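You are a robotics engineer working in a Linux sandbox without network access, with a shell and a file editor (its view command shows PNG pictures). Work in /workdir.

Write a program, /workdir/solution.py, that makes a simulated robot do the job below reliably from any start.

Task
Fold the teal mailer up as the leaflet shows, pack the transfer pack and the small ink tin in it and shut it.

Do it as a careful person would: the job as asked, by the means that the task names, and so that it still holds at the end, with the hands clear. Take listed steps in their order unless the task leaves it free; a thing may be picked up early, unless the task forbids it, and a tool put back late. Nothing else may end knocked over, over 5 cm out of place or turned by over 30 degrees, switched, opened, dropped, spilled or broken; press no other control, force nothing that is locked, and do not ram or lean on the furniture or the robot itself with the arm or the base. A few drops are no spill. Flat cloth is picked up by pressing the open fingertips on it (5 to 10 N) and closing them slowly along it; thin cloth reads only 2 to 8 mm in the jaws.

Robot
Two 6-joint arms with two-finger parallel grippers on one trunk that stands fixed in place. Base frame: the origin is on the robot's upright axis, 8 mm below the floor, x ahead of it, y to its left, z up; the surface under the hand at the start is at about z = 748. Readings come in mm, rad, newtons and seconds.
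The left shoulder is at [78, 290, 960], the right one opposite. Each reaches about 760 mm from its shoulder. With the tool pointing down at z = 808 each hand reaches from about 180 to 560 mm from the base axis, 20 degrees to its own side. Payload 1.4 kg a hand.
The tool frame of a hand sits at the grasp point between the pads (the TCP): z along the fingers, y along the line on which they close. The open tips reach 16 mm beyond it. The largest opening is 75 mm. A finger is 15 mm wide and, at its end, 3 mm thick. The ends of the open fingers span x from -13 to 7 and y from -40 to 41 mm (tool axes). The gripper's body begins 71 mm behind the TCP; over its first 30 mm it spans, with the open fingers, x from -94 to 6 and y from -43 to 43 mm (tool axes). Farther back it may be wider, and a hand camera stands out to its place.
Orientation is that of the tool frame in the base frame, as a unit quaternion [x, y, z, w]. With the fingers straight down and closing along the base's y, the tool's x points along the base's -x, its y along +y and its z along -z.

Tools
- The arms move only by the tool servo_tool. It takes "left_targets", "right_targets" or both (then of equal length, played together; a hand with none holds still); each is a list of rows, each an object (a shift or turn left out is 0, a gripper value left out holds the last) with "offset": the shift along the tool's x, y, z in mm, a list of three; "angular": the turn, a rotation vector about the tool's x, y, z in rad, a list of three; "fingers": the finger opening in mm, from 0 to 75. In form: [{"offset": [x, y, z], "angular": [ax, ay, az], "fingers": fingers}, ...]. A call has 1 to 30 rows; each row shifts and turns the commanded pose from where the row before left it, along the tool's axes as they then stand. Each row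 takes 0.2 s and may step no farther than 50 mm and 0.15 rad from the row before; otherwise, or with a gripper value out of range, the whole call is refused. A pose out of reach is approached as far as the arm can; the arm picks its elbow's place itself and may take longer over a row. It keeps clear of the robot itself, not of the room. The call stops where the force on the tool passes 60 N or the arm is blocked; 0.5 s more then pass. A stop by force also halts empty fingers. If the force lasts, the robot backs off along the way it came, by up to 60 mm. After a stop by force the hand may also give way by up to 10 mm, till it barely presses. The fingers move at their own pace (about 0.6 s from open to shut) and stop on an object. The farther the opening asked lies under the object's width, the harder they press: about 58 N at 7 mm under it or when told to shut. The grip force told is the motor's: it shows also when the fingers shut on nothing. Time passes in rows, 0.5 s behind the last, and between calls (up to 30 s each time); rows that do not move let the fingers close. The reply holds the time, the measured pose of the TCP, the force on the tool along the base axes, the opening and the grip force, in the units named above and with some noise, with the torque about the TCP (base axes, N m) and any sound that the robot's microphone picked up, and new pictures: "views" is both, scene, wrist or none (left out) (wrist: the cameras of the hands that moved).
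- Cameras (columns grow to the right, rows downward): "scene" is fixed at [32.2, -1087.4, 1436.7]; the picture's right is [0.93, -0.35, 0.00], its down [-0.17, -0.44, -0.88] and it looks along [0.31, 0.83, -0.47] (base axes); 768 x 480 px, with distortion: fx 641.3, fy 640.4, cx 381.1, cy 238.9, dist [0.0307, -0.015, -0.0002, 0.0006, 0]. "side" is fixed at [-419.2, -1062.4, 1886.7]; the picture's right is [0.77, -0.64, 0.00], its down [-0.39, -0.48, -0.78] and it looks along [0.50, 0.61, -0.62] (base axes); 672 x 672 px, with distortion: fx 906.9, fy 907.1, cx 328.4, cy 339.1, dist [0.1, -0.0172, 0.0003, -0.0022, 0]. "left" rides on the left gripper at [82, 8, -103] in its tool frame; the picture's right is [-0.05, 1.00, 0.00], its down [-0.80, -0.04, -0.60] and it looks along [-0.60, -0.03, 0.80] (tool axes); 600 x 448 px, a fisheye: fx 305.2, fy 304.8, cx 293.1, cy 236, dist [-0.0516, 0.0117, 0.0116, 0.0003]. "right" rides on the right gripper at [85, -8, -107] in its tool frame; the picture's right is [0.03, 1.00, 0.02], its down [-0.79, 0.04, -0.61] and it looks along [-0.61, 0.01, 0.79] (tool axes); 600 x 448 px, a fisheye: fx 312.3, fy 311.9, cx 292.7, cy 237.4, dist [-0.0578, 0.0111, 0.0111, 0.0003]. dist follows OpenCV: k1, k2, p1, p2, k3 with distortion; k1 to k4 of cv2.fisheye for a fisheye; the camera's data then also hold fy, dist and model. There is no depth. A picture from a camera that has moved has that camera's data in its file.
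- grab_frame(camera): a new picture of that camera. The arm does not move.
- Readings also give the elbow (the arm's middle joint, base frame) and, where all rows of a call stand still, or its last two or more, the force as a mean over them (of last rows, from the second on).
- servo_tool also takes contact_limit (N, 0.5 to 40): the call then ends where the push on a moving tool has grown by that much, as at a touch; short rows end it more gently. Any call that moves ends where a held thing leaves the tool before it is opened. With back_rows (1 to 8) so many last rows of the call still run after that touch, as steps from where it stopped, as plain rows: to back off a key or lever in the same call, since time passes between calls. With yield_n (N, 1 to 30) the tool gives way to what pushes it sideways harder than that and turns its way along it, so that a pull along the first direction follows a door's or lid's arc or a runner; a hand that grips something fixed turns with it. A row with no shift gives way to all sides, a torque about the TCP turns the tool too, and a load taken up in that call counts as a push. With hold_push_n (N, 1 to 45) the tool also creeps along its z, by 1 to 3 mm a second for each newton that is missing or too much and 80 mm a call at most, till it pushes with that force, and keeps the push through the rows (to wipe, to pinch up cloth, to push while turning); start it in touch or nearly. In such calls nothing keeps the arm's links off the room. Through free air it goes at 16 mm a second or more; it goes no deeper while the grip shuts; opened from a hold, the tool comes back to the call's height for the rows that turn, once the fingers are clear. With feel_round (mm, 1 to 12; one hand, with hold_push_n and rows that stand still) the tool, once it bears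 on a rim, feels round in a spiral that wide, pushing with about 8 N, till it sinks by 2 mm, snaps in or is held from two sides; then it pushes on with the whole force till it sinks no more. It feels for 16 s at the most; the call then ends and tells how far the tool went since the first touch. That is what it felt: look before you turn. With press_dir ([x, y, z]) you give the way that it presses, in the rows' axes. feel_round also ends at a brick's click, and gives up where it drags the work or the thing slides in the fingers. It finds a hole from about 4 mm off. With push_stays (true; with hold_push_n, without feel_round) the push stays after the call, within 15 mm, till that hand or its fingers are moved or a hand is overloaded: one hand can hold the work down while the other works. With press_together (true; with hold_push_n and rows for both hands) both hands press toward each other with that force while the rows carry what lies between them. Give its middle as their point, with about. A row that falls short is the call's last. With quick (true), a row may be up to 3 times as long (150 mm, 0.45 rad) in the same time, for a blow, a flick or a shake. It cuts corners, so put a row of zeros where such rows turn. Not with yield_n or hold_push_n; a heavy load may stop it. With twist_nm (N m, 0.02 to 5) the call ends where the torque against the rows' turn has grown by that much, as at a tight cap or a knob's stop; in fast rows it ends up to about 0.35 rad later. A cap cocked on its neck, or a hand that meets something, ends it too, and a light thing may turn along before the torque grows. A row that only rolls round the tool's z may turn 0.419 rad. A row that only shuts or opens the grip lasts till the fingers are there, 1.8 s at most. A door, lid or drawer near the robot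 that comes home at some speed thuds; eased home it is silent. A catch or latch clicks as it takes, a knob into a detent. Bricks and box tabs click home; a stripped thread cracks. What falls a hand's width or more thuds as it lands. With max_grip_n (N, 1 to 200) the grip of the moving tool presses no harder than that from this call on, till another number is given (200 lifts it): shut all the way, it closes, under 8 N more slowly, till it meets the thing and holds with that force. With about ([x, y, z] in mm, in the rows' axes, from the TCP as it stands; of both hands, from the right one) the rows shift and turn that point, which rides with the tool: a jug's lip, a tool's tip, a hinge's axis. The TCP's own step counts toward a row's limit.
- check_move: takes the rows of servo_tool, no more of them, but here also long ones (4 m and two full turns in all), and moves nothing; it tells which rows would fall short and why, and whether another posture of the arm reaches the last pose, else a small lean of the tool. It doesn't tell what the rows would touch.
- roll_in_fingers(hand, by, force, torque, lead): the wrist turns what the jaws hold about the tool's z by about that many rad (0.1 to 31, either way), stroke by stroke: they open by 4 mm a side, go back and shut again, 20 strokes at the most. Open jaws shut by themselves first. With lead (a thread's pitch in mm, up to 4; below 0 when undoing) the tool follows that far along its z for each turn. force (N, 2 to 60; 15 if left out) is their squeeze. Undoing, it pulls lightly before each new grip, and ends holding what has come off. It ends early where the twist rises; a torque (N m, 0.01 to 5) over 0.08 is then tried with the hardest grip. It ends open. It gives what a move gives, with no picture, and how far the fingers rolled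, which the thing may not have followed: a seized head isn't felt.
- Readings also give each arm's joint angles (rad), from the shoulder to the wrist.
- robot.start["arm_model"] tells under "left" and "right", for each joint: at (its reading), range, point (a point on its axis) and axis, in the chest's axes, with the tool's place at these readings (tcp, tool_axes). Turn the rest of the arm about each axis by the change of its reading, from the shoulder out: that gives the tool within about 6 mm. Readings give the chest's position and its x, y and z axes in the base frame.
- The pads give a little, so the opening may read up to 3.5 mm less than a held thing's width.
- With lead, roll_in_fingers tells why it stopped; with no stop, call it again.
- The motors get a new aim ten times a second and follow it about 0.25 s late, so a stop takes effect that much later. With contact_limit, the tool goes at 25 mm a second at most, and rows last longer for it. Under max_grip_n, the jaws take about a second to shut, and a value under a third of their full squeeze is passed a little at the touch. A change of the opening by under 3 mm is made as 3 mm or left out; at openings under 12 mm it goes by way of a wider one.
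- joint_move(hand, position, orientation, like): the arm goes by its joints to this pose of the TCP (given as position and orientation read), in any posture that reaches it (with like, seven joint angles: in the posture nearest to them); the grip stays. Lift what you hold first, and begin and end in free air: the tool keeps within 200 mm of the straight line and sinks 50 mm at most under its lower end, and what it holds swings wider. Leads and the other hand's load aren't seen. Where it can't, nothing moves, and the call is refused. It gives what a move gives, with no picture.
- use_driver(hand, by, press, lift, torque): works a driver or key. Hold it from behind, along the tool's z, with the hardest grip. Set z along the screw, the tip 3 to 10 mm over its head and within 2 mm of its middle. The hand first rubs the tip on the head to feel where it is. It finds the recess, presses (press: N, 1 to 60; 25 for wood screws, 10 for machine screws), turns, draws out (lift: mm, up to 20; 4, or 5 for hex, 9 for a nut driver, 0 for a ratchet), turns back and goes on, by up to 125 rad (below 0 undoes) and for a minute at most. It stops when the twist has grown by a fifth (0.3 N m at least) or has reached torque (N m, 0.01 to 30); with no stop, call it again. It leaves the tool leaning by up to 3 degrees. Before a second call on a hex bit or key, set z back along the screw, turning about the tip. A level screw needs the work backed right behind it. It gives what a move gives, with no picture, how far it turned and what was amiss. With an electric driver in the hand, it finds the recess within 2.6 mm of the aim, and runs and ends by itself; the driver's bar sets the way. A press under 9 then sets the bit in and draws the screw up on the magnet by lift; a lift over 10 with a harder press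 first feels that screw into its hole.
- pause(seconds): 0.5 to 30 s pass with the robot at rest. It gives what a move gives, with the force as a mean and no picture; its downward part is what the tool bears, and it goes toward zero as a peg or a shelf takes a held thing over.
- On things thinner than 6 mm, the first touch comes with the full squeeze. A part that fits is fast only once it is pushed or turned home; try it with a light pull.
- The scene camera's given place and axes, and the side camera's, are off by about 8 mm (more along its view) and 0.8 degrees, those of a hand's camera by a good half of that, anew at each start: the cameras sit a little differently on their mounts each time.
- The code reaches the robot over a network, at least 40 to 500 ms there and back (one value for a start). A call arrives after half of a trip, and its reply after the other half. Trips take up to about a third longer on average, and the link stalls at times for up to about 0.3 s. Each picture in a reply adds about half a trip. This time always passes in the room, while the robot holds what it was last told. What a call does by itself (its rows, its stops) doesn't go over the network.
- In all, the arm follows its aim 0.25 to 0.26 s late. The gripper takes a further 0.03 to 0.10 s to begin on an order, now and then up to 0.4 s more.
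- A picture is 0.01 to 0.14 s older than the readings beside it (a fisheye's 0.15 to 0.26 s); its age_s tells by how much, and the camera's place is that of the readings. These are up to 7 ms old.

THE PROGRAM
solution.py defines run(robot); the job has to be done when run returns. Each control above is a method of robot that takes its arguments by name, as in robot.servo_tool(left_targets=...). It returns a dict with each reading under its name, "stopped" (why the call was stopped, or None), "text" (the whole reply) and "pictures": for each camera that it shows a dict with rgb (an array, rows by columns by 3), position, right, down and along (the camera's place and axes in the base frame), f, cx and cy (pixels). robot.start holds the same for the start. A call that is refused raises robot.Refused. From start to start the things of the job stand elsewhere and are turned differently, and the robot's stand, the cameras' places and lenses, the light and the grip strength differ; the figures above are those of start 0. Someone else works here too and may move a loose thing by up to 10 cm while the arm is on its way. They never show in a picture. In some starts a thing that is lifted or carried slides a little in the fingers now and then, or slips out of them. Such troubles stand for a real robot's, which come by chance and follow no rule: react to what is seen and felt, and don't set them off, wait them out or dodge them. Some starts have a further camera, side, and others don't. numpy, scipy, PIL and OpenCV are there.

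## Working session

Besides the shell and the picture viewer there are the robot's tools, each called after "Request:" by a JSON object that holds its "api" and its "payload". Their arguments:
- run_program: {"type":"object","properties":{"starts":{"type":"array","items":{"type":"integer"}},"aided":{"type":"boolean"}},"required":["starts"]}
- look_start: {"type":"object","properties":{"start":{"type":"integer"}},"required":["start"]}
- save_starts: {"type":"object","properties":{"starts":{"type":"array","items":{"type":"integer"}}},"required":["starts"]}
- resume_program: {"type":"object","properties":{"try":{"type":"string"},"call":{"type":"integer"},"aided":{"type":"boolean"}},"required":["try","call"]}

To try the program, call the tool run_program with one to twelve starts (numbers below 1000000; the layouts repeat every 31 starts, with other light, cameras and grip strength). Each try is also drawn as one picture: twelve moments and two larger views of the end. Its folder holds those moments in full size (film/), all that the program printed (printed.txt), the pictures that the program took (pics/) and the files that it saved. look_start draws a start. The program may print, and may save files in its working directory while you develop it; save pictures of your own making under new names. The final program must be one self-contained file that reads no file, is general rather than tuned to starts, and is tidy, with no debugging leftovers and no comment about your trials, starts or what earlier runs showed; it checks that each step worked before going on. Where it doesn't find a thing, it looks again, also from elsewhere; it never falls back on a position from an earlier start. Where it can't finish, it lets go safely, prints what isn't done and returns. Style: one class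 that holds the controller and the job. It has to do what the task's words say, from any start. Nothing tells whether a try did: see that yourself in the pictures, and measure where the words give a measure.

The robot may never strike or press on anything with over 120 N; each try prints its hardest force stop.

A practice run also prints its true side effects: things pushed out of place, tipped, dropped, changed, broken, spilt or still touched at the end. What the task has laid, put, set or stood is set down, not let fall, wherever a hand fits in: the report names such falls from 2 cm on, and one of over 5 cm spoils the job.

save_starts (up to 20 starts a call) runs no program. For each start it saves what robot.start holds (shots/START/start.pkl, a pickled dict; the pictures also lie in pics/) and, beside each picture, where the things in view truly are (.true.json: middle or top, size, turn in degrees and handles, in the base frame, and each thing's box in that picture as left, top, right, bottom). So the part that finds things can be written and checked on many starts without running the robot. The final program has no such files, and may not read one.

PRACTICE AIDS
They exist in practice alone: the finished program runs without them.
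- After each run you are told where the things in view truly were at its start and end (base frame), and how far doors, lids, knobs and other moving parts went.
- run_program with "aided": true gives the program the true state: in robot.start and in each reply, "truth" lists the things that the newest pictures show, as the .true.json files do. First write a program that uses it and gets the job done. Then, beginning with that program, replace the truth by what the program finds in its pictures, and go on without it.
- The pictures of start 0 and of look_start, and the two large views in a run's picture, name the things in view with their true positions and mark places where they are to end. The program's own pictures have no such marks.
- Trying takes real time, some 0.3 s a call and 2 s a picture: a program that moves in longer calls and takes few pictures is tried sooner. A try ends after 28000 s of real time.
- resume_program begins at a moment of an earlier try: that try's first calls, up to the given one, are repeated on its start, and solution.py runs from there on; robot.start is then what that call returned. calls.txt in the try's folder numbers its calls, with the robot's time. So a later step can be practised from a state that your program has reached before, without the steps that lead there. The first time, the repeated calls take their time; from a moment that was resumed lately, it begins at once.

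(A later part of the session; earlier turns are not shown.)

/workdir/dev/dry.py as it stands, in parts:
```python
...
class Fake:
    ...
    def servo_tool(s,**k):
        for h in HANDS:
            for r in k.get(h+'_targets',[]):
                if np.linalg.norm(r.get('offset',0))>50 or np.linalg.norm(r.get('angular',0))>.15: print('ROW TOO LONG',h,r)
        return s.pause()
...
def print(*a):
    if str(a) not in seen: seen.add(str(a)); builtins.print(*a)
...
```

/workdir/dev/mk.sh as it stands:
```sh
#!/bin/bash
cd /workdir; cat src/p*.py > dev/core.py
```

```bash
cd /workdir && cat src/p4_seeing.py src/p21_tracking.py; cat dev/whole.py
```

```text
    # ---------------------------------------------------------- seeing

    def camera(self, hand, q, errors):
        return true_tip(self.chain[hand], errors, q) @ self.mount[hand] @ twist(errors[16:])

    def view(self, name):
        """A new picture of a resting hand's camera, with the arms masked out. In free air, the arm's droop is learnt too."""
        picture = self.robot.grab_frame(camera=name)["pictures"][name]
        if not self.goal[name].push.any():
            self.droop[name] += 0.2 * np.clip(self.aimed[name] - self.joints(name), -0.015, 0.015)
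        hulls, balls = [], []
        for hand in HANDS:
            q, errors = self.joints(hand), self.errors[hand]
            hulls += [apply(self.tip(hand), finger_hull(side, self.width(hand))) for side in (-1, 1)]
            arm = arm_balls(self.chain[hand], q + joint_error(self.chain[hand], errors, q))
            arm[:, :3] = apply(twist(errors[10:16]), arm[:, :3])
            balls += list(arm[:-3] if hand == name else arm)
        view = make_view(picture, self.camera(name, self.joints(name), self.errors[name]), hulls, balls)
        return {**view, "hand": name, "joints": self.joints(name)}

    def settle(self):
        self.reply = self.robot.pause(seconds=0.5)

    def sight(self, hand, anew=False):
        """Measures a hand's camera against the flat blank, and learns the arm's errors from it."""
        view = self.view(hand)
        self.views.append(view)
        known = sum(s[0] == hand for s in self.sightings)
        seen = sight_blank(view, self.floor, known < 4 or anew) if known else None
        if seen is None:
            guess, score = search_blank(view, self.floor[2, 3] if self.placements else TABLE_Z)
            seen = sight_blank(view, guess, True) if score > 0.35 else None
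        if seen is None:
            return False
        found = view["pose"] @ inv(seen[0])
        if not self.placements or anew or (known and apart(found, self.floor) > (12 if known >= 4 else 40)):
            self.placements.append([*found[:2, 3], yaw_of(found)])
        self.sightings.append((hand, len(self.placements) - 1, self.joints(hand), *seen))
        self.adjust()
        return True

    def adjust(self):
        """Fits both arms' errors, the table's height and the blank's places to all sightings."""
        count = len(self.placements)
        mean = np.r_[ERROR_MEAN, ERROR_MEAN, TABLE_Z, np.ravel(self.placements)]
        spread = np.r_[ERROR_SPREAD, ERROR_SPREAD, TABLE_Z_SPREAD, [300, 300, 90] * count]
        x = np.r_[self.errors["left"], self.errors["right"], mean[44:]]

        def miss(own, hand, q, camera, weight):
            e = inv(flat_pose(own[23], own[24], own[22], own[25]) @ camera) @ self.camera(hand, q, own[:22])
            return weight @ np.r_[rotvec(e), e[:3, 3]]

        for _ in range(2):
            r, j = np.zeros((len(self.sightings), 6)), np.zeros((len(self.sightings), 6, len(x)))
            for n, (hand, place, *seen) in enumerate(self.sightings):
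                own = np.r_[22 * HANDS.index(hand) + np.arange(22), 44, 45 + 3 * place + np.arange(3)]
                r[n] = miss(x[own], hand, *seen)
                j[n][:, own] = np.array([miss(x[own] + d, hand, *seen) - r[n] for d in np.diag(spread[own] * 1e-4)]).T / 1e-4
            trust = np.ones(len(r))
            for _ in range(4):
                information = np.einsum("n,nia,nib->ab", trust, j, j) + np.eye(len(x))
                step = -np.linalg.solve(information, np.einsum("n,nia,ni->a", trust, j, r) + (x - mean) / spread)
                trust = 1 / (1 + ((r + j @ step) ** 2).sum(1) / 30)
            x = x + step * spread
        self.errors = {"left": x[:22], "right": x[22:44]}
        for hand in HANDS:
            self.goal[hand] = self.goal[hand]._replace(pose=true_tip(self.chain[hand], self.errors[hand], self.aimed[hand]))
        self.placements = x[45:].reshape(-1, 3).tolist()
        self.floor = flat_pose(x[-3], x[-2], x[44], x[-1])

    def look_out(self, left, right, roll=0):
        self.move({hand: [self.lookout(hand, turn, roll)] for hand, turn in zip(HANDS, (left, right))})
        self.settle()

    def survey(self):
        """Looks over the table: finds the blank, the pack and the tin, the table's edge and what else stands there."""
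        for hand in HANDS:
            self.jump(hand, self.lookout(hand, 45))
        for count, lookout in enumerate(LOOKOUTS):
            if count < 4 or min(sum(s[0] == hand for s in self.sightings) for hand in HANDS) < 2:
                with suppress(*self.failures):
                    self.look_out(*lookout)
                for hand in HANDS:
                    self.sight(hand)
        if not self.sightings:
            raise RuntimeError("the flat mailer wasn't found")
        views = [{**view, "pose": self.camera(view["hand"], view["joints"], self.errors[view["hand"]])} for view in self.views]
        self.spot(views)
        self.ground, self.room = chart_table(views, self.floor, self.things.values())
        self.target = self.work_place()

    def find_blank(self):
        """Measures the blank again after it may have moved."""
        for turns in ((40, 40), (10, 10), (65, 0), (0, 65)):
            self.look_out(*turns)
            first = self.sight("left", True)
            if self.sight("right", not first) or first:
                return self.spot(self.views[-2:])
        raise RuntimeError("the flat mailer was lost from sight")

    def search(self, name):
        for lookout in LOOKOUTS:
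            self.look_out(*lookout)
            self.spot([self.view(hand) for hand in HANDS])
            if name in self.things:
                return
        raise RuntimeError(f"the {name} wasn't found")

    def overview(self, hand):
        return self.stance(hand, (150, -20, 175), aim(-65, 12, -60))

    def look(self, *hands, at=()):
        """Measures the mailer from above with one hand's camera, or with both after letting go of it."""
        if not hands:
            self.let_go()
        self.move({hand: [self.overview(hand)] for hand in hands or HANDS}, 45, slack=60)
        self.measure(hands or HANDS, at)

    def measure(self, hands, parts):
        """Finds the mailer's place and folds from where the hands are, searching for the named parts."""
        self.settle()
        self.views = [self.view(hand) for hand in hands]
        fit = track(self.views, self.floor, self.angles, parts, self.locked)
        if fit["share"] < 0.6 or fit["count"] < 30:
            raise RuntimeError("the mailer isn't where it was")
        self.floor, self.angles = fit["floor"], fit["angles"]

    def calibrate(self):
        """Shows each hand's camera the flat blank from postures like those of the work."""
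        postures = [((150, -40, 120), (-90, 40, 0)), ((130, 90, 140), (-70, 55, -30)), ((70, 40, 200), (-60, 30, -70)),
                    ((60, 20, 150), (-10, 45, -90)), ((70, -10, 110), (25, 10, -60)), ((40, 0, 130), (-10, 25, 0)),
                    ((-10, -40, 130), (-130, 20, 0)), ((80, -70, 110), (-90, 0, 0))]
        for hand in HANDS:
            self.park(OTHER[hand])
            for point, tool in postures:
                self.go(hand, self.stance(hand, point, aim(*tool)), slack=40)
                self.settle()
                self.sight(hand)


# ------------------------------------------------------------------ following the mailer as it is folded

def fold_choices():
    """For each part of the mailer: its creases, and the sets of angles at which it may be found."""
    rolled = np.array([(0, 0, 0), (26, 0, 0), (44, 14, 0), (48, 36, 14), (50, 50, 52), (70, 60, 80), (90, 72, 90), (90, 88, 92)])
    rolling = np.concatenate([np.linspace(a, b, 6, endpoint=False) for a, b in zip(rolled, rolled[1:])]
                             + [rolled[-1:], np.mgrid[20:53:4, 0:41:10, 1:2].reshape(3, -1).T])
    backs = np.r_[np.mgrid[0:1, 0:91:6, -60:31:6].reshape(3, -1).T, np.mgrid[6:13:6, 24:55:6, -48:1:6].reshape(3, -1).T]
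    choices = {"back": (["floor", "back", "lid"], backs), "front": (["front"], np.c_[0:120:3]),
               "lid": (["lid", "tuck"], np.mgrid[-58:91:4, -30:121:10].reshape(2, -1).T)}
    for side in HANDS:
        choices[f"{side} wall"] = ([f"{side} {part}" for part in ("outer", "top", "inner")], rolling)
        for flap, least in (("front ear", -66), ("back ear", 0), ("wing", 0)):
            choices[f"{side} {flap}"] = ([f"{side} {flap}"], np.c_[least:115:3])
    return choices


FOLD_CHOICES = fold_choices()
PANEL_RIMS = [np.c_[np.linspace(o, np.roll(o, -1, 0), 4, endpoint=False, axis=1).reshape(-1, 2), np.zeros(4 * len(o))]
              for _, _, _, o in PANELS.values()]


def cover(views, floor, angles):
    """How well the model's silhouette covers the teal in the pictures, and nothing else."""
    rims = [apply(t, rim) for t, rim in zip(panel_poses(floor, angles).values(), PANEL_RIMS)]
    total = 0.0
    for view in views:
        evidence = view["evidence"][::2, ::2]
        mask = np.zeros(evidence.shape, np.uint8)
        for corners in np.split((project(view, np.concatenate(rims)) * 8).astype(np.int32), np.cumsum([len(r) for r in rims[:-1]])):
            cv2.fillPoly(mask, [corners], 1, shift=4)
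        total += evidence[mask > 0].sum() / 12
    return total


def search_floor(views, floor, angles):
    """The rough place of a mailer that has been pushed."""
    def climb(place):
        best = cover(views, place, angles)
        for step in (40, 40, 40, 20, 20, 20, 10, 10, 10, 5, 5):
            for x, y, yaw in step * np.r_[np.eye(3), -np.eye(3)] * (1, 1, 0.4):
                other = place @ flat_pose(x, y, 0, yaw)
                score = cover(views, other, angles)
                if score > best:
                    best, place = score, other
        return best, place

    return max((climb(floor @ flat_pose(0, 0, 0, yaw)) for yaw in (0, -40, 40)), key=lambda found: found[0])[1]


def search_fold(views, floor, angles, part, doubt):
    """The angles of one part that suit the pictures best; those expected, unless the pictures outweigh the doubt."""
    creases, choices = FOLD_CHOICES[part]
    numbers = np.flatnonzero(np.isin(EDGE_PANEL, [list(PANELS).index(name) for name in creases]))

    def edges(bent):
        total = 0.0
        for view in views:
            _, _, uv, normal, kind = outline_in(view, panel_poses(floor, bent), numbers)
            total += (np.isfinite(find_edges(view, uv, normal, kind, 2)) - np.where(kind == SHADE_STEP, 0.3, 0.45)).sum()
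        return total

    expected = [angles[name] for name in creases]
    options = [{**angles, **dict(zip(creases, choice))} for choice in [expected, *choices]]
    surprise = doubt * np.r_[0, 2 + 0.03 * np.abs(choices - expected).max(1)]
    scores = np.array([cover(views, floor, bent) for bent in options]) - surprise
    likely = [k for k in np.argsort(-scores)[:50] if scores[k] > scores.max() - 18]
    return options[max(likely, key=lambda k: scores[k] + edges(options[k]))]


def track(views, floor, angles, parts, locked):
    """Finds the mailer's place and folds in pictures, from where it should be.

    The named parts may be at any angle; the locked creases don't move.
    """
    def fitted(place, bent, reaches=(8, 5, 3, 2, 2)):
        loose = {name: 2.5 for name, angle in bent.items() if abs(angle) > 4 and name not in locked}
        return fit_mailer(views, place, bent, (6, 6, 1e-3, 3), loose, reaches=reaches)

    def searched(place, bent):
        fit = fitted(place, bent, (12, 7, 4, 2))
        place = fit["floor"] if fit["share"] > 0.45 else place
        for part in free:
            if part in parts:
                bent = search_fold(views, place, bent, part, 1)
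        fit = fitted(place, bent)
        amiss = [part for part in free if part not in parts and len(views) > 1
                 and any(fit["hits"][name] < 0.5 * fit["due"][name] - 2 for name in FOLD_CHOICES[part][0])]
        for part in amiss:
            bent = search_fold(views, place, bent, part, 4)
        return fitted(place, bent) if amiss else fit

    free = [part for part, (creases, _) in FOLD_CHOICES.items() if locked.isdisjoint(creases)]
    best = searched(floor, angles)
    for _ in range(2):
        if best["share"] < 0.75:
            floor = search_floor(views, floor, angles)
            other = searched(floor, angles)
            best, angles = max(best, other, key=lambda fit: fit["count"] * fit["share"]), other["angles"]
    return best
import sys; sys.path.insert(0,'/workdir/dev')
from lab import *
@guarded
def run(robot):
    def short(s,name,*a): s.log(name,*([f"{SEATS[list(a[0]),:2].astype(int).tolist()}>{yaw_of(s.floor):.0f}".replace(' ','')] if name=='slide' else []))
    for n in('slide','set_aside','rake','lift_side','roll_side','press_side'): traced(n,short)
    Lab(robot).run()
```

```bash
cd /workdir && cat dev/lab.py; cat S; cat L
```

```text
import os,pickle,time,glob,traceback
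os.system('/workdir/dev/mk.sh')
from core import *
np.set_printoptions(suppress=True,linewidth=200,precision=1)
NAMES={'back':'back wall','front':'front wall','lid':'lid','tuck':'tuck flap'}; SH={'back':'B','front':'F','lid':'lid','tuck':'tuck'}
for sd in HANDS:
    for n,t,k in(('back ear','back ear','be'),('front ear','front ear','fe'),('outer','outer wall','o'),('top','wall top','t'),('inner','inner wall','i'),('wing','lid wing','w')):
        NAMES[f'{sd} {n}']=f'{sd} {t}'; SH[f'{sd} {n}']=sd[0].upper()+k
KEYS=set(pickle.load(open('/workdir/shots/8/start.pkl','rb')))|{'truth','stopped','text','pictures'}
class Spy:
    def __init__(s,robot,lab): s._r=robot; s.lab=lab; s.start=robot.start; s.Refused=robot.Refused
    def __getattr__(s,n):
        f=getattr(s._r,n)
        def g(**k):
            s.lab.calls+=1; r=f(**k)
            if r.get('pictures'): s.rgb=list(r['pictures'].values())[0]['rgb']
            if 'truth' in r and r.get('pictures'): s.lab.truth.update({t['name']:{**t,'call':s.lab.calls} for t in r['truth']})
            for key in r:
                if key not in KEYS and not any(w in key for w in('joints allow','mean force','taken','stops so far')): s.lab.log('   KEY',key,r[key])
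            return r
        return g
class Lab(MailerJob):
    def __init__(s,robot,resume=None):
        s.logf=open('log.txt','w'); s.shots=[]; s.calls=0; s.truth={}; s.t0=time.time()
        if resume:
            s.__dict__.update(pickle.load(open(glob.glob(f'/workdir/runs/{resume}.pkl')[0],'rb'))); s.robot=Spy(robot,s); s.views=[]; s.failures=(RuntimeError,robot.Refused); s.things=getattr(s,'things',{}); s.source=getattr(s,'source',None); D=getattr(s,'done',set()); s.packed=getattr(s,'packed',D&{PACK,TIN}); s.locked=getattr(s,'locked',{k for h in HANDS if h+' wall' in D for k in s.squared(h)}); s.angles.update(dict.fromkeys(s.locked,89.6)); s.leeway=LEEWAY; s.target=getattr(s,'target',flat_pose(390,0,s.floor[2,3],-90)); s.droop=getattr(s,'droop',{h:np.zeros(6) for h in HANDS})
            s.goal={h:g._replace(push=g.push*np.ones(3)) for h,g in s.goal.items()}
        else: super().__init__(Spy(robot,s))
    def log(s,*a): print(*a,file=s.logf,flush=True)
    def save(s,name,say=1):
        pickle.dump({k:v for k,v in s.__dict__.items() if k not in('robot','logf','shots','t0','auto','show','nmove','zoom','views','failures')},open(name+'.pkl','wb')); say and s.log('SAVED',name,'call',s.calls,'clock',s.reply['clock'],'real',round(time.time()-s.t0))
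    clicks=0; last={}; auto=None; zoom=0; show=(); nmove=0
    def move(s,*a,**k):
        try: super().move(*a,**k)
        finally:
            if s.auto:
                f=[f for f in traceback.extract_stack() if f.name not in('move','go')][-1]; s.nmove+=1
                s.peek(f'{s.nmove} {f.name}',s.auto,show=s.show=='all' or s.nmove in s.show)
    def own(s,h): return apply(inv(s.floor),s.tip(h)[:3,3])*[SIDE[h],1,1]
    def true_floor(s):
        m=s.truth['teal mailer']; return flat_pose(*m['centre'],m['yaw'])
    def anchor(s): s.world=s.floor@inv(s.true_floor())
    def cheat(s):
        z=s.floor[2,3]; s.floor=s.world@s.true_floor(); s.floor[2,3]=z
        s.angles.update({k:s.truth['teal mailer '+n]['now'] for k,n in NAMES.items() if 'teal mailer '+n in s.truth})
    def shot(s,im,tag):
        im=cv2.resize(im,(480,360),interpolation=cv2.INTER_AREA); cv2.putText(im,tag,(5,20),0,.6,(0,0,255),2); s.shots.append(im)
        S=s.shots+[s.shots[0]*0]*(-len(s.shots)%4); cv2.imwrite('m.png',np.vstack([np.hstack(S[i:i+4]) for i in range(0,len(S),4)]))
    def peek(s,tag,cams=('scene',),show=True):
        T={}
        for c in cams:
            r=s.robot.grab_frame(camera=c); T.update({t['name']:t for t in r.get('truth',[])}); p=r['pictures'][c]; im=p['rgb'][...,::-1]
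            if c in('scene','side'):
                u=project(p,apply(s.floor,[0,30,80]),camera_pose(p)); w=520*p['f']/np.linalg.norm(s.floor[:3,3]-p['position'])
                im=cv2.warpAffine(im,np.array([[w/480,0,u[0]-w/2],[0,w/480,u[1]-w*3/8]]),(480,360),flags=cv2.INTER_CUBIC|cv2.WARP_INVERSE_MAP)
            elif s.zoom:
                u=project(p,apply(s.read_pose(c),[0,0,0]),camera_pose(p)); w=s.zoom
                im=cv2.warpAffine(im,np.array([[w/480,0,u[0]-w/2],[0,w/480,u[1]-w*3/8]]),(480,360),flags=cv2.INTER_CUBIC|cv2.WARP_INVERSE_MAP)
            if show: s.shot(im,tag)
        a=' '.join(f"{SH[k]}={T['teal mailer '+n]['now']:.0f}" for k,n in NAMES.items() if 'teal mailer '+n in T and abs(T['teal mailer '+n]['now']-s.last.get(k,0))>1.6 and not s.last.update({k:T['teal mailer '+n]['now']}))
        m=T.get('teal mailer'); mm=''
        if m and hasattr(s,'world'):
            d=inv(s.floor)@s.world@s.true_floor(); mm=f"box{d[:3,3].round().astype(int)} yaw{yaw_of(d):.0f} tilt{m['tilt']}"
        s.log(tag,'|',a,'|',mm,*[f"{h[0]}{s.own(h).round().astype(int)} e{(s.floor[:3,:3].T@(s.tip(h)-s.goal[h].pose)[:3,3]*[SIDE[h],1,1]).round().astype(int)} f{(s.floor[:3,:3].T@s.reply[h+'_contact_force']*[SIDE[h],1,1]).round().astype(int)} w{s.width(h):.0f} g{s.reply[h+'_grasp_force']:.0f}" for h in HANDS if s.own(h)[2]<280])
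def on(name,p,**a):
    A=dict.fromkeys(PANELS,0.); A.update({k.replace('_',' '):v for k,v in a.items()}); return apply(panel_poses(np.eye(4),A)[name],p)
def traced(name,after=None):
    f=getattr(Lab,name)
    if f.__name__=='g': return
    def g(s,*a,**k):
        try: return f(s,*a,**k)
        finally: after(s,name,*a)
    setattr(Lab,name,g)
def place_log(s,name,*a):
    m=s.truth['teal mailer']
    s.log(name,*[SEATS[list(x),:3].astype(int).tolist() if isinstance(x,tuple) else x for x in a[:1]],'est',s.floor[:3,3].round(),round(yaw_of(s.floor)),'true',np.array(m['centre']),m['yaw'],*[f"{n[-4:]}{t.centre[:2].round()}{(t.centre-s.truth[n]['centre'])[:2].round()}" for n,t in s.things.items() if n in s.truth and name!='slide'])
def _view(s,name):
    v=MailerJob.view(s,name); tag=[f.name for f in traceback.extract_stack() if f.name not in('_view','g','sight','<listcomp>')][-1]
    pickle.dump(dict({k:x for k,x in v.items() if k not in('rgb','chroma','teal','clear')},clear=cv2.imencode('.png',v['clear'].astype(np.uint8))[1],truth=dict(s.truth),floor=s.floor,angles=dict(s.angles),world=getattr(s,'world',None),tag=tag,tip=s.tip(name),png=cv2.imencode('.png',s.robot.rgb)[1]),open(f'v{s.calls:03d}_{name}.pkl','wb')); return v
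Lab.view=_view
def load_views(run,tag=None):
    out=[]
    for k,f in enumerate(sorted(glob.glob(f'/workdir/runs/{run}/v[0-9]*.pkl'))):
        d=pickle.load(open(f,'rb')); a,b=os.path.split(f)
        if tag and d['tag'] not in tag: continue
        rgb=cv2.imdecode(d['png'],1) if 'png' in d else cv2.imread([p for p in sorted(glob.glob(f'{a}/pics/*.png')) if '/000' not in p][k])[...,::-1]
        v=make_view({**d,'rgb':rgb},d['pose']); out.append({**d,**v,'clear':cv2.imdecode(d['clear'],0).astype(np.float32),'evidence':v['evidence']*cv2.imdecode(d['clear'],0),'file':a.split('/')[-1]+' '+b[1:-4]})
    return out
def montage(ims,cols,f='a'):
    ims=ims+[ims[0]*0]*(-len(ims)%cols); cv2.imwrite(f'/workdir/v/{f}.png',np.vstack([np.hstack(ims[i:i+cols]) for i in range(0,len(ims),cols)]))
def guarded(f):
    def run(robot):
        try: f(robot)
        except Exception as e: print(repr(e)[:300],repr(e.__context__ or "")[:150],[(x.name,x.lineno) for x in traceback.extract_tb(e.__traceback__) if x.name not in('g','go','move','mv','p2')][1:],file=sys.stdout if hasattr(robot,'lab') else open('err.txt','w'))
    return run
import sys
def truth_line(s):
    a=' '.join(f"{SH[k]}={s.truth['teal mailer '+n]['now']:.0f}" for k,n in NAMES.items() if 'teal mailer '+n in s.truth and abs(s.truth['teal mailer '+n]['now']-s.last.get(k,0))>2.6 and not s.last.update({k:s.truth['teal mailer '+n]['now']}))
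    d=inv(s.floor)@s.world@s.true_floor(); return f"{a} | box{d[:2,3].round().astype(int)} yaw{yaw_of(d):.0f} "
def cheat_measure(s,views,*a,**k):
    s.log([f.name for f in traceback.extract_stack() if f.name not in('look','cheat_measure','g')][-1],s.calls,truth_line(s)); s.cheat(); s.save(f'c{s.calls}',0)

def _measure(s,hands,parts):
    tag=[f.name for f in traceback.extract_stack() if f.name not in('look','_measure','g')][-1]
    try: MailerJob.measure(s,hands,parts)
    except RuntimeError: tag+=' LOST'; raise
    finally:
        if s.truth:
            if not hasattr(s,'world'): s.anchor()
            e=' '.join(f"{SH[k]}{s.angles[k]-s.truth['teal mailer '+n]['now']:+.0f}" for k,n in NAMES.items() if 'teal mailer '+n in s.truth and s.truth['teal mailer '+n].get('call',0)>=s.calls-1 and abs(s.angles[k]-s.truth['teal mailer '+n]['now'])>5)
            s.log(tag,s.calls,truth_line(s),e and 'ERR '+e,f"{s.fit['share']:.2f}" if s.fit['share']<.8 else '')
        else:
            s.log(tag,s.calls,' '.join(f"{SH[k]}={s.angles[k]:.0f}" for k in NAMES if abs(s.angles[k]-s.last.get(k,0))>4 and not s.last.update({k:s.angles[k]})),f"{s.fit['share']:.2f}" if s.fit['share']<.8 else '')
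        s.save(f'c{s.calls}',0)
Lab.measure=_measure
import core
def _track(*a): Lab.fit=track(*a); return Lab.fit
core.track=_track
def draw_fit(v,floor,angles,cam=None):
    im=np.clip(v['rgb'][...,::-1]*1.25,0,255).astype(np.uint8).copy(); v={**v,'pose':v['pose'] if cam is None else cam}
    n,l,uv,nm,kind=outline_in(v,panel_poses(floor,angles)); off=find_edges(v,uv,nm,kind,2)
    for p,o,k in zip(uv,off,kind): cv2.circle(im,(int(p[0]),int(p[1])),1,(0,255,0) if np.isfinite(o) else (0,0,255) if k!=SHADE_STEP else (255,0,255),-1)
    cv2.putText(im,v['file'],(5,20),0,.5,(0,0,255),1); return im
def true_state(v):
    m=v['truth']['teal mailer']; F=v['world']@flat_pose(*m['centre'],m['yaw']); F[2,3]=v['floor'][2,3]
    return F,{**v['angles'],**{k:v['truth']['teal mailer '+n]['now'] for k,n in NAMES.items() if 'teal mailer '+n in v['truth']}}

def _attempt(s,parts,step,*a):
    s.log('>>',step.__name__,*[x for x in a if isinstance(x,str)]); MailerJob.attempt(s,parts,step,*a)
    if step.__name__=='put_in': s.log('filled',s.filled(),*[apply(inv(s.true_floor()),s.truth[n]['centre']).round() for n in(PACK,TIN) if n in s.truth])
def _recover(s,e):
    s.log('TROUBLE',s.calls,str(e)[:150],[f'{x.name}:{x.lineno}' for x in traceback.extract_tb(e.__traceback__) if x.name not in('g','go','move','mv','p2','attempt')]); s.troubles=getattr(s,'troubles',0)+1
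    if s.troubles>s.patience: raise SystemError('too many troubles')
    MailerJob.recover(s,e)
Lab.patience=2
Lab.attempt=_attempt; Lab.recover=_recover
def stepwise(name):
    """split the moves made directly by a method into one move a stance"""
    go=MailerJob.go
    def g(s,hand,*st,**k):
        if sys._getframe(1).f_code.co_name!=name: return go(s,hand,*st,**k)
        for x in st: go(s,hand,x,**k)
    Lab.go=g
def stepbraced(name):
    br=MailerJob.braced
    def g(s,hand,st,*a):
        if sys._getframe(1).f_code.co_name!=name: return br(s,hand,st,*a)
        for x in st: br(s,hand,[x],*a)
    Lab.braced=g
#!/usr/bin/env python3
"""compact step log of the last n runs"""
import sys,glob,re,os
a=sys.argv[1] if len(sys.argv)>1 else '1'
for d in (sorted(glob.glob('/workdir/runs/*'))[-int(a):] if a.isdigit() and len(a)<3 else sorted(glob.glob('/workdir/runs/'+a))):
    out=[]
    for l in open(d+'/log.txt'):
        l=re.sub(r' +',' ',l.strip()); l=re.sub(r'\[ ','[',l); l=re.sub(r' yaw-?[01]\b','',l); l=re.sub(r'\| box\[-?[0-3] -?[0-3]\]','',l); l=re.sub(r'(\d)\.([] ])',r'\1\2',l)
        l=re.sub(r'^(attempt|hold|fold_side|raise_front|tuck_in) ','@',l).replace('KEY heard ','').replace('; the commanded pose is now the measured one','').replace('the held thing ','').replace(' hand)',')')
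        l=re.sub(r' +',' ',l).strip()
        if 'stops so far' in l: continue
        if re.fullmatch(r'@\d+',l) and len(sys.argv)<3: continue
        out.append(l)
    o=' '.join(out)
    for x,y in(('>> crease ','>'),('>> ','>'),('left','L'),('right','R'),('transfer ',''),('small ink ',''),('find_mailer ','f@')): o=o.replace(x,y)
    if len(sys.argv)<3:
        cut=[m.start() for m in re.finditer('TROUBLE|>fold_side|>bring|>set_aside',o)]
        if cut and o[:cut[0]].count('>')<=11 and o[cut[0]:cut[0]+2]=='>f': o='(flat ok) '+o[cut[0]:]
    print('##',d.split('/')[-1],o[:1500]); print(*open(d+'/printed.txt').read().splitlines()[-1:],open(d+'/err.txt').read() if os.path.exists(d+'/err.txt') else '')
#!/bin/bash
rm -f /workdir/v/m.png; for d in $(ls -d /workdir/runs/* | sort | tail -${1:-1}); do echo ${d##*/}; sed -E 's/ tilt0//; s/ w0 g[0-9]+//g; s/ g-?0\b//g; s/ [A-Za-z]+=-?1\b//g; s/\[ +/[/g; s/ +/ /g; s/ yaw-?0 / /; s/([0-9])\.([] ])/\1\2/g' $d/log.txt; tail -5 $d/printed.txt; cat $d/err.txt 2>/dev/null; cp $d/m.png /workdir/v/m.png 2>/dev/null; done
```

```bash
cd /workdir && grep -h "out of reach" runs/*/log.txt | cut -c1-260 | tail -14
```

```text
   KEY left hand out of reach, approached as far as the arm can row 12 (row 12: the arm would meet the other arm; short by 14.0 mm and 0.087 rad)
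TROUBLE 559 a move was cut short (['left hand out of reach, approached as far as the arm can: row 12 (row 12: the arm would meet the other arm; short by 14.0 mm a ['set_aside:1147', 'pick:1097', 'travel:897']
   KEY left hand out of reach, approached as far as the arm can row 3 (row 3: the arm would meet the other arm; short by 41.0 mm and 0.14 rad)
   KEY right hand out of reach, approached as far as the arm can row 11 (row 11: the arm would meet the other arm; short by 28.0 mm and 0.105 rad)
TROUBLE 573 a move was cut short (['right hand out of reach, approached as far as the arm can: row 11 (row 11: the arm would meet the other arm; short by 28.0 mm  ['set_aside:1147', 'pick:1097', 'travel:897']
   KEY right hand out of reach, approached as far as the arm can row 3 (row 3: the arm would meet the other arm; short by 36.0 mm and 0.122 rad)
   KEY left hand out of reach, approached as far as the arm can row 4 (row 4: the arm would meet the other arm; short by 15.0 mm and 0.052 rad)
   KEY right hand out of reach, approached as far as the arm can row 4 (row 4: the arm would meet the other arm; short by 7.0 mm and 0.017 rad)
TROUBLE 34 the transfer pack is out of reach ['place_blank:1290', 'set_aside:1206', 'pick:1145', 'grasp:1139']
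TROUBLE 42 the transfer pack is out of reach ['place_blank:1290', 'set_aside:1206', 'pick:1145', 'grasp:1139']
   KEY right hand out of reach, approached as far as the arm can row 1 (row 1: the arm can't take that pose from this posture; short by 0.0 mm and 0.07 rad)
TROUBLE 330 a move was cut short (["right hand out of reach, approached as far as the arm can: row 1 (row 1: the arm can't take that pose from this posture; short ['fold_side:1607', 'roll_side:1563', 'withdraw:1615']
   KEY left hand out of reach, approached as far as the arm can row 18 (row 18: the arm would meet the other arm; short by 7.0 mm and 0.087 rad)
   KEY right hand out of reach, approached as far as the arm can row 18 (row 18: the arm would meet the other arm; short by 4.0 mm and 0.052 rad)
```

```bash
cd /workdir && cat src/p5_placing.py
```

```text
    # ---------------------------------------------------------- the pack and the tin

    def table(self):
        return self.floor[2, 3] - HALF_CARD

    def reaches(self, hand, *stances):
        farther = shift(*(-5 * heading(self.homeward(hand, stances[0].pose[:3, 3])[0])))
        return all(self.solve(hand, farther @ stance.pose, self.easy_posture(hand, stance))[1] < 1 for stance in stances)

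    def spot(self, views):
        """Notes where the pack and the tin lie, by the pictures that agree and see them from nearest."""
        seen = {}
        for view in views:
            for name, things in things_in(view, self.table()).items():
                seen.setdefault(name, []).extend((t, np.linalg.norm(t.centre - view["pose"][:3, 3]) ** -3) for t in things
                                                 if min(self.homeward(hand, t.centre)[1] for hand in HANDS) < 700)
        for name, things in seen.items():
            if things:
                self.things[name] = max(things, key=lambda a: a[1] + sum(w for t, w in things if np.linalg.norm(t.centre - a[0].centre) < 30))[0]

    def grasp(self, hand, name, upright):
        """Open fingers on the table, astride a thing, as upright as the arm's reach allows; None if it is out of reach."""
        thing = self.things[name]
        home = self.homeward(hand, thing.centre)[0]
        best = home + 0.2 * wrap(yaw_of(self.goal[hand].pose) - home)
        sides = sorted((thing.yaw, thing.yaw + 180), key=lambda side: abs(wrap(side - best))) if name == PACK else [home]
        for lean in (0, 9, 18) if upright else (0, 9, 18, -10, 26, 34):
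            for side in sides:
                stance = Stance(pose(aim(side, lean, side), thing.centre), 75, -UP)
                if self.reaches(hand, stance, raised(stance, 40)):
                    return stance

    def rake(self, hand, name):
        """Draws a thing a little nearer with both fingertips behind it."""
        def at(beyond, push=(0, 0, 0)):
            return Stance(pose(aim(home, 36, home), thing.centre - beyond * heading(home)), 34, np.array(push))

        thing = self.things[name]
        home, reach = self.homeward(hand, thing.centre)
        start, end, pull = min(thing.length / 2 + 16, 635 - reach), thing.width / 2 - 45, 2 * (heading(home) - UP)
        self.travel(hand, raised(at(start), 45))
        self.go(hand, at(start), at(start, -2 * UP), at(start - 10, pull), at(end, pull), at(end + 4), raised(at(end + 10), 50), step=12)
        self.things[name] = thing._replace(centre=thing.centre + 50 * heading(home))

    def pick(self, name, upright=False):
        """Takes a thing off the table. Returns the hand, and its pose in the thing's frame."""
        for _ in range(6):
            hand, expected = self.nearer_hand(name), self.things[name].centre
            home = self.homeward(hand, expected)[0]
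            planned = self.grasp(hand, name, upright)
            self.travel(hand, raised(planned or Stance(pose(aim(home, 30, home), expected), 75, -UP), 60))
            self.settle()
            del self.things[name]
            self.spot([self.view(hand)])
            if name in self.things and np.linalg.norm(self.things[name].centre - expected) < 20:
                stance = self.grasp(hand, name, upright)
                if stance and planned:
                    break
                if not stance:
                    self.rake(hand, name)
        else:
            raise RuntimeError(f"the {name} wasn't found under the hand")
        thing = self.things.pop(name)
        self.go(hand, raised(stance, 30))
        self.go(hand, pushing(stance, 0), pushing(stance, 2.5), pushing(stance, 2.5), step=10)
        height = (self.tip(hand) - stance.pose)[2, 3]
        if height > 11:
            raise RuntimeError(f"a finger came down on the {name}")
        stance = raised(stance, height + 3)
        self.go(hand, stance, stance)
        self.shut_on(hand, THING_GRIP)
        side = yaw_of(stance.pose)
        held = inv(flat_pose(*thing.centre, side)) @ self.tip(hand)
        held[1, 3], held[2, 3] = 0, held[2, 3] - height
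        self.source = hand, self.goal[hand]
        self.go(hand, raised(self.goal[hand], 22), step=15, sliding=0)
        self.check_held(hand)
        return hand, held, thing

    def shut_on(self, hand, force):
        self.reply = self.robot.servo_tool(**{f"{hand}_targets": [{"fingers": 0}] + [{}] * 3}, max_grip_n=force)
        self.goal[hand] = self.goal[hand]._replace(opening=0)

    def check_held(self, hand):
        if not 40 < self.width(hand) < 68:
            raise RuntimeError(f"the {hand} hand doesn't hold what it should")

    def put_back(self):
        """Returns a thing that is still in the fingers to where it was taken from."""
        (hand, stance), self.source = self.source, None
        self.check_held(hand)
        height = (self.goal[hand].pose - stance.pose)[2, 3]
        clear = 80 if np.linalg.norm((self.goal[hand].pose - self.floor)[:2, 3]) < 170 else 20
        self.go(hand, raised(self.goal[hand], max(0, clear - height))._replace(opening=0), raised(stance, clear), step=22, slack=60)
        self.set_down(hand, raised(stance, -3))

    def set_down(self, hand, *stances):
        """Lowers what a hand holds till it bears on what is under it, and lets go."""
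        last = stances[-1]._replace(push=-2 * UP)
        self.go(hand, *stances, last, last, step=12, sliding=0)
        free = Stance(pose(last.pose[:3, :3], (*last.pose[:2, 3], self.tip(hand)[2, 3] + 1)), self.width(hand) + 9, np.zeros(3))
        self.goal[hand], self.source = last._replace(opening=self.width(hand)), None
        self.go(hand, free, free, free, raised(free, 25), raised(free, 85), step=20, max_grip_n=200)

    def in_way(self, clear):
        return [name for name, thing in self.things.items() if look_up(clear, [thing.centre])[0] < thing.length / 2]

    def set_aside(self, name, clear):
        """Moves a thing to the nearest spot of the table that a chart gives as clear."""
        hand, thing, grid = self.nearer_hand(name), self.things[name], table_grid(self.table(), CELL)
        reach = np.linalg.norm((grid - self.chain[hand]["point"][0])[..., :2], axis=2)
        spare = np.min([clear - 12, self.ground - 15, self.room - 20], 0) - thing.length / 2
        cost = np.linalg.norm(grid - thing.centre, axis=2) + 4 * np.maximum(np.abs(reach - 340) - 100, 0) - 20 * np.minimum(spare, 0)
        spot = grid.reshape(-1, 3)[(cost + 1e4 * (grid[..., 0] < 250)).argmin()]
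        hand, held, thing = self.pick(name)
        side = self.homeward(hand, spot)[0]
        down = Stance(flat_pose(*spot, side) @ held, 0, np.zeros(3))
        self.go(hand, raised(down, 20), step=22, slack=40, sliding=0)
        self.set_down(hand, down)
        self.things[name] = thing._replace(centre=spot, yaw=side)

    def nearer_hand(self, name):
        if name not in self.things:
            self.search(name)
        return min(HANDS, key=lambda hand: self.homeward(hand, self.things[name].centre)[1])

    def put_in(self, name, x, aside):
        """Sets a thing down in the open box at a place along its width, coming down a little aside of that."""
        def at(x, y, z):
            frame = self.floor @ flat_pose(x, y, z + HALF_CARD, 90 - 90 * SIDE[hand])
            return Stance(frame @ held, 0, np.zeros(3))

        if self.homeward(self.nearer_hand(name), self.things[name].centre)[1] > 490:
            self.set_aside(name, distance_from(draw_blank([self.floor])))
        self.park(OTHER[self.nearer_hand(name)])
        hand, held, _ = self.pick(name, upright=True)
        self.go(hand, at(215 * SIDE[hand], -25, 28), at(185 * SIDE[hand], -25, 78), at(x + aside, -15, 78), step=25, slack=60, sliding=0)
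        self.check_held(hand)
        self.set_down(hand, at(x + aside, 1, 70), at(x + aside, 1, 8), at(x, 1, 4), at(x, 1, 0))

    # ---------------------------------------------------------- placing the mailer

    def work_place(self):
        """The place nearest to the handiest one where the blank has room and its floor lies on the table."""
        def cost(place):
            crowded = max(0, 10 - look_up(self.room, apply(place, RIM)).min())
            over = max(0, 4 - look_up(self.ground, apply(place, np.c_[PANELS["floor"][3], np.zeros(4)])).min())
            return np.linalg.norm(place[:2, 3] - (WORK_X, 0)) + 3 * abs(yaw_of(place) + 90) + 3 * crowded + 1.2 * over

        return min((flat_pose(WORK_X + x, y, self.floor[2, 3], yaw) for x in range(-12, 9, 4) for y in range(-30, 31, 15)
                    for yaw in (-96, -93, -90, -87, -84)), key=cost)

    def astray(self):
        """How far the mailer is from its work place. Ahead and back count most, as the arms' reach is tight there."""
        x, y = (self.floor - self.target)[:2, 3]
        return max(abs(x), 0.7 * abs(y), 2.7 * abs(wrap(yaw_of(self.floor) - yaw_of(self.target))))

    def slide(self, pair, places):
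        """Slides the blank through some places with both hands' fingertips in two of its seats."""
        def at(hand, place, out=0, push=(0, 0, 0)):
            seat = seats[hand]
            if seat[2] > 0:
                out, push = 0, 1.8 * push[2] * UP
            point = apply(place, seat[:3] + out * heading(seat[3]))
            home, reach = self.homeward(hand, point)
            return Stance(pose(aim(home, sliding_lean(reach), home), point), 0, np.array(push))

        def along(hand):
            tips = np.array([[at(h, place).pose[:3, 3] for place in places] for h in (hand, OTHER[hand])])
            pushes = 2.4 * unit(np.gradient(tips[0], axis=0)) + 0.8 * unit(tips[1] - tips[0]) - 2 * UP
            return [at(hand, place, 0, push) for place, push in zip(places, pushes)]

        seats = dict(zip(HANDS, SEATS[list(pair)]))
        self.move({hand: [raised(at(hand, places[0], 16), 65)] for hand in HANDS})
        self.settle()
        for hand in HANDS:
            self.sight(hand)
        if apart(self.floor, places[0]) > 25:
            return
        first, last = self.floor, places[-1]
        inward = {hand: -2 * UP - 3 * first[:3, :3] @ heading(seat[3]) for hand, seat in seats.items()}
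        self.move({hand: [raised(at(hand, first, 16), 15)] for hand in HANDS})
        self.move({hand: [at(hand, first, 12), at(hand, first, 12, -2 * UP), at(hand, first, 0, inward[hand]), *along(hand),
                          along(hand)[-1], at(hand, last), raised(at(hand, last, 5), 25)] for hand in HANDS}, 14)
        self.floor = last

    def place_blank(self):
        """Turns the blank's front to the robot, with the pack and the tin out of its way."""
        shoulders, barred = [self.chain[hand]["point"][0] for hand in HANDS], np.zeros_like(CAGES)
        for _ in range(14):
            strokes = [] if self.astray() < 10 else plan_strokes(self.floor, self.target, shoulders, self.ground, self.room, barred)
            swept = draw_blank([self.floor] + [place for _, places in strokes for place in places])
            clear = np.minimum(distance_from(swept) - 25, distance_from(draw_blank([self.target])) - 50)
            in_way, before = self.in_way(clear), self.floor
            if not in_way and not strokes:
                break
            try:
                if in_way:
                    self.set_aside(in_way[0], clear)
                else:
                    self.slide(*strokes[0])
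            except self.failures as trouble:
                self.recover(trouble)
            meant = self.floor
            self.find_blank()
            if not in_way and apart(self.floor, before) < max(4, apart(self.floor, meant) - 20):
                barred[strokes[0][0]] = True
        if self.astray() > 35:
            raise RuntimeError("the blank couldn't be brought within reach of both hands")
```

```bash
cd /workdir && cat > solution.py <<'E'
import numpy as np
def run(robot):
    def show(r,t): print(t,r['left_position'],np.round(r['left_orientation'],3).tolist(),[(k,v[:150]) for k,v in r.items() if 'reach' in k])
    show(robot.start,'start')
    out=[{'offset':[-50,0,0]}]*7; back=[{'offset':[50,0,0]}]*7
    show(robot.servo_tool(left_targets=out[:1]+back[:1]),'small')
    show(robot.servo_tool(left_targets=out+back),'one call')
    show(robot.servo_tool(left_targets=out),'out')
    show(robot.servo_tool(left_targets=back[:3]),'back3')
E
```

```text
(no output)
```

Request:
{"api": "run_program", "payload": {"starts": [0], "aided": true}}

```text
start 0: the program ran to its end; ended at 5 s after 4 calls; force stops 0; side effects: none; picture: runs/094_start0/film.png
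truly, at the start (base frame, mm): teal mailer middle [518.0, 23.0, 749.0], turned 156.0 degrees; transfer pack middle [506.0, 321.0, 757.0], turned 151.0 degrees; teal mailer inside top [517.0, 19.0, 751.0], turned 156.0 degrees; small ink tin middle [297.0, -306.0, 757.0], turned -26.0 degrees; teal mailer right inner wall middle [332.0, 105.0, 749.0], turned to 0.0 degrees (shut 90.0, open 0.0); teal mailer right wall top middle [363.0, 91.0, 749.0], turned to 0.0 degrees (shut 90.0, open 0.0); teal mailer right outer wall middle [395.0, 77.0, 749.0], turned to 0.0 degrees (shut 90.0, open 0.0); teal mailer right front ear middle [439.0, 158.0, 749.0], turned to -0.0 degrees (shut 90.0, open 0.0); teal mailer right back ear middle [365.0, -10.0, 749.0], turned to 0.0 degrees (shut 90.0, open 0.0); teal mailer right lid wing middle [338.0, -100.0, 749.0], turned to 0.0 degrees (shut 90.0, open 0.0); teal mailer front wall middle [556.0, 108.0, 749.0], turned to 0.0 degrees (shut 90.0, open 0.0); teal mailer lid middle [444.0, -146.0, 749.0], turned to -0.0 degrees (shut 90.0, open 0.0); teal mailer tuck flap middle [409.0, -226.0, 749.0], turned to -0.0 degrees (shut 90.0, open 0.0); teal mailer back wall middle [481.0, -62.0, 749.0], turned to -0.0 degrees (shut 90.0, open 0.0); teal mailer left lid wing middle [549.0, -193.0, 749.0], turned to 0.0 degrees (shut 90.0, open 0.0); teal mailer left front ear middle [672.0, 55.0, 749.0], turned to -0.0 degrees (shut 90.0, open 0.0)
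truly, at the end (base frame, mm): teal mailer middle [518.0, 23.0, 749.0], turned 156.0 degrees; transfer pack middle [506.0, 321.0, 757.0], turned 151.0 degrees; teal mailer inside top [517.0, 19.0, 751.0], turned 156.0 degrees; small ink tin middle [297.0, -306.0, 757.0], turned -26.0 degrees; teal mailer right inner wall middle [332.0, 105.0, 749.0], turned to 0.0 degrees (shut 90.0, open 0.0); teal mailer right wall top middle [363.0, 91.0, 749.0], turned to 0.0 degrees (shut 90.0, open 0.0); teal mailer right outer wall middle [395.0, 77.0, 749.0], turned to 0.0 degrees (shut 90.0, open 0.0); teal mailer right front ear middle [439.0, 158.0, 749.0], turned to -0.0 degrees (shut 90.0, open 0.0); teal mailer right back ear middle [365.0, -10.0, 749.0], turned to 0.0 degrees (shut 90.0, open 0.0); teal mailer right lid wing middle [338.0, -100.0, 749.0], turned to 0.0 degrees (shut 90.0, open 0.0); teal mailer front wall middle [556.0, 108.0, 749.0], turned to 0.0 degrees (shut 90.0, open 0.0); teal mailer lid middle [444.0, -146.0, 749.0], turned to -0.0 degrees (shut 90.0, open 0.0); teal mailer tuck flap middle [409.0, -226.0, 749.0], turned to -0.0 degrees (shut 90.0, open 0.0); teal mailer back wall middle [481.0, -62.0, 749.0], turned to -0.0 degrees (shut 90.0, open 0.0); teal mailer left lid wing middle [549.0, -193.0, 749.0], turned to 0.0 degrees (shut 90.0, open 0.0); teal mailer left front ear middle [672.0, 55.0, 749.0], turned to -0.0 degrees (shut 90.0, open 0.0)
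truly, parts that move: teal mailer right inner wall turns from 90 (shut) to 0 (open) degrees: 0 at the start, 0 to 0 on the way, 0 at the end; teal mailer right wall top turns from 90 (shut) to 0 (open) degrees: 0 at the start, 0 to 0 on the way, 0 at the end; teal mailer right outer wall turns from 90 (shut) to 0 (open) degrees: 0 at the start, 0 to 0 on the way, 0 at the end; teal mailer right front ear turns from 90 (shut) to 0 (open) degrees: -0 at the start, -0 to -0 on the way, -0 at the end; teal mailer right back ear turns from 90 (shut) to 0 (open) degrees: 0 at the start, 0 to 0 on the way, 0 at the end; teal mailer right lid wing turns from 90 (shut) to 0 (open) degrees: 0 at the start, 0 to 0 on the way, 0 at the end; teal mailer front wall turns from 90 (shut) to 0 (open) degrees: 0 at the start, 0 to 0 on the way, 0 at the end; teal mailer lid turns from 90 (shut) to 0 (open) degrees: -0 at the start, -0 to -0 on the way, -0 at the end
start [301.5, 142.5, 960.8] [0.0, 1.0, -0.003, -0.001] []
small [305.8, 144.3, 959.7] [-0.001, 1.0, -0.002, -0.003] []
one call [439.7, 142.0, 961.5] [-0.003, 1.0, -0.004, 0.005] [('left hand out of reach, approached as far as the arm can', 'row 3 (row 3: joint 4 at its end (1 is at the shoulder); short by 11.0 mm and 0.0 rad)')]
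out [442.4, 141.4, 961.4] [-0.002, 1.0, -0.004, 0.007] [('left hand out of reach, approached as far as the arm can', 'row 1 (row 1: joint 4 at its end (1 is at the shoulder); short by 46.0 mm and 0.0 rad)')]
back3 [295.6, 145.0, 958.2] [0.001, 1.0, -0.003, -0.001] []
```

```bash
cd /workdir && cat runs/094*/printed.txt
```

```text
start [301.5, 142.5, 960.8] [0.0, 1.0, -0.003, -0.001] []
small [305.8, 144.3, 959.7] [-0.001, 1.0, -0.002, -0.003] []
one call [439.7, 142.0, 961.5] [-0.003, 1.0, -0.004, 0.005] [('left hand out of reach, approached as far as the arm can', 'row 3 (row 3: joint 4 at its end (1 is at the shoulder); short by 11.0 mm and 0.0 rad)')]
out [442.4, 141.4, 961.4] [-0.002, 1.0, -0.004, 0.007] [('left hand out of reach, approached as far as the arm can', 'row 1 (row 1: joint 4 at its end (1 is at the shoulder); short by 46.0 mm and 0.0 rad)')]
back3 [295.6, 145.0, 958.2] [0.001, 1.0, -0.003, -0.001] []
```

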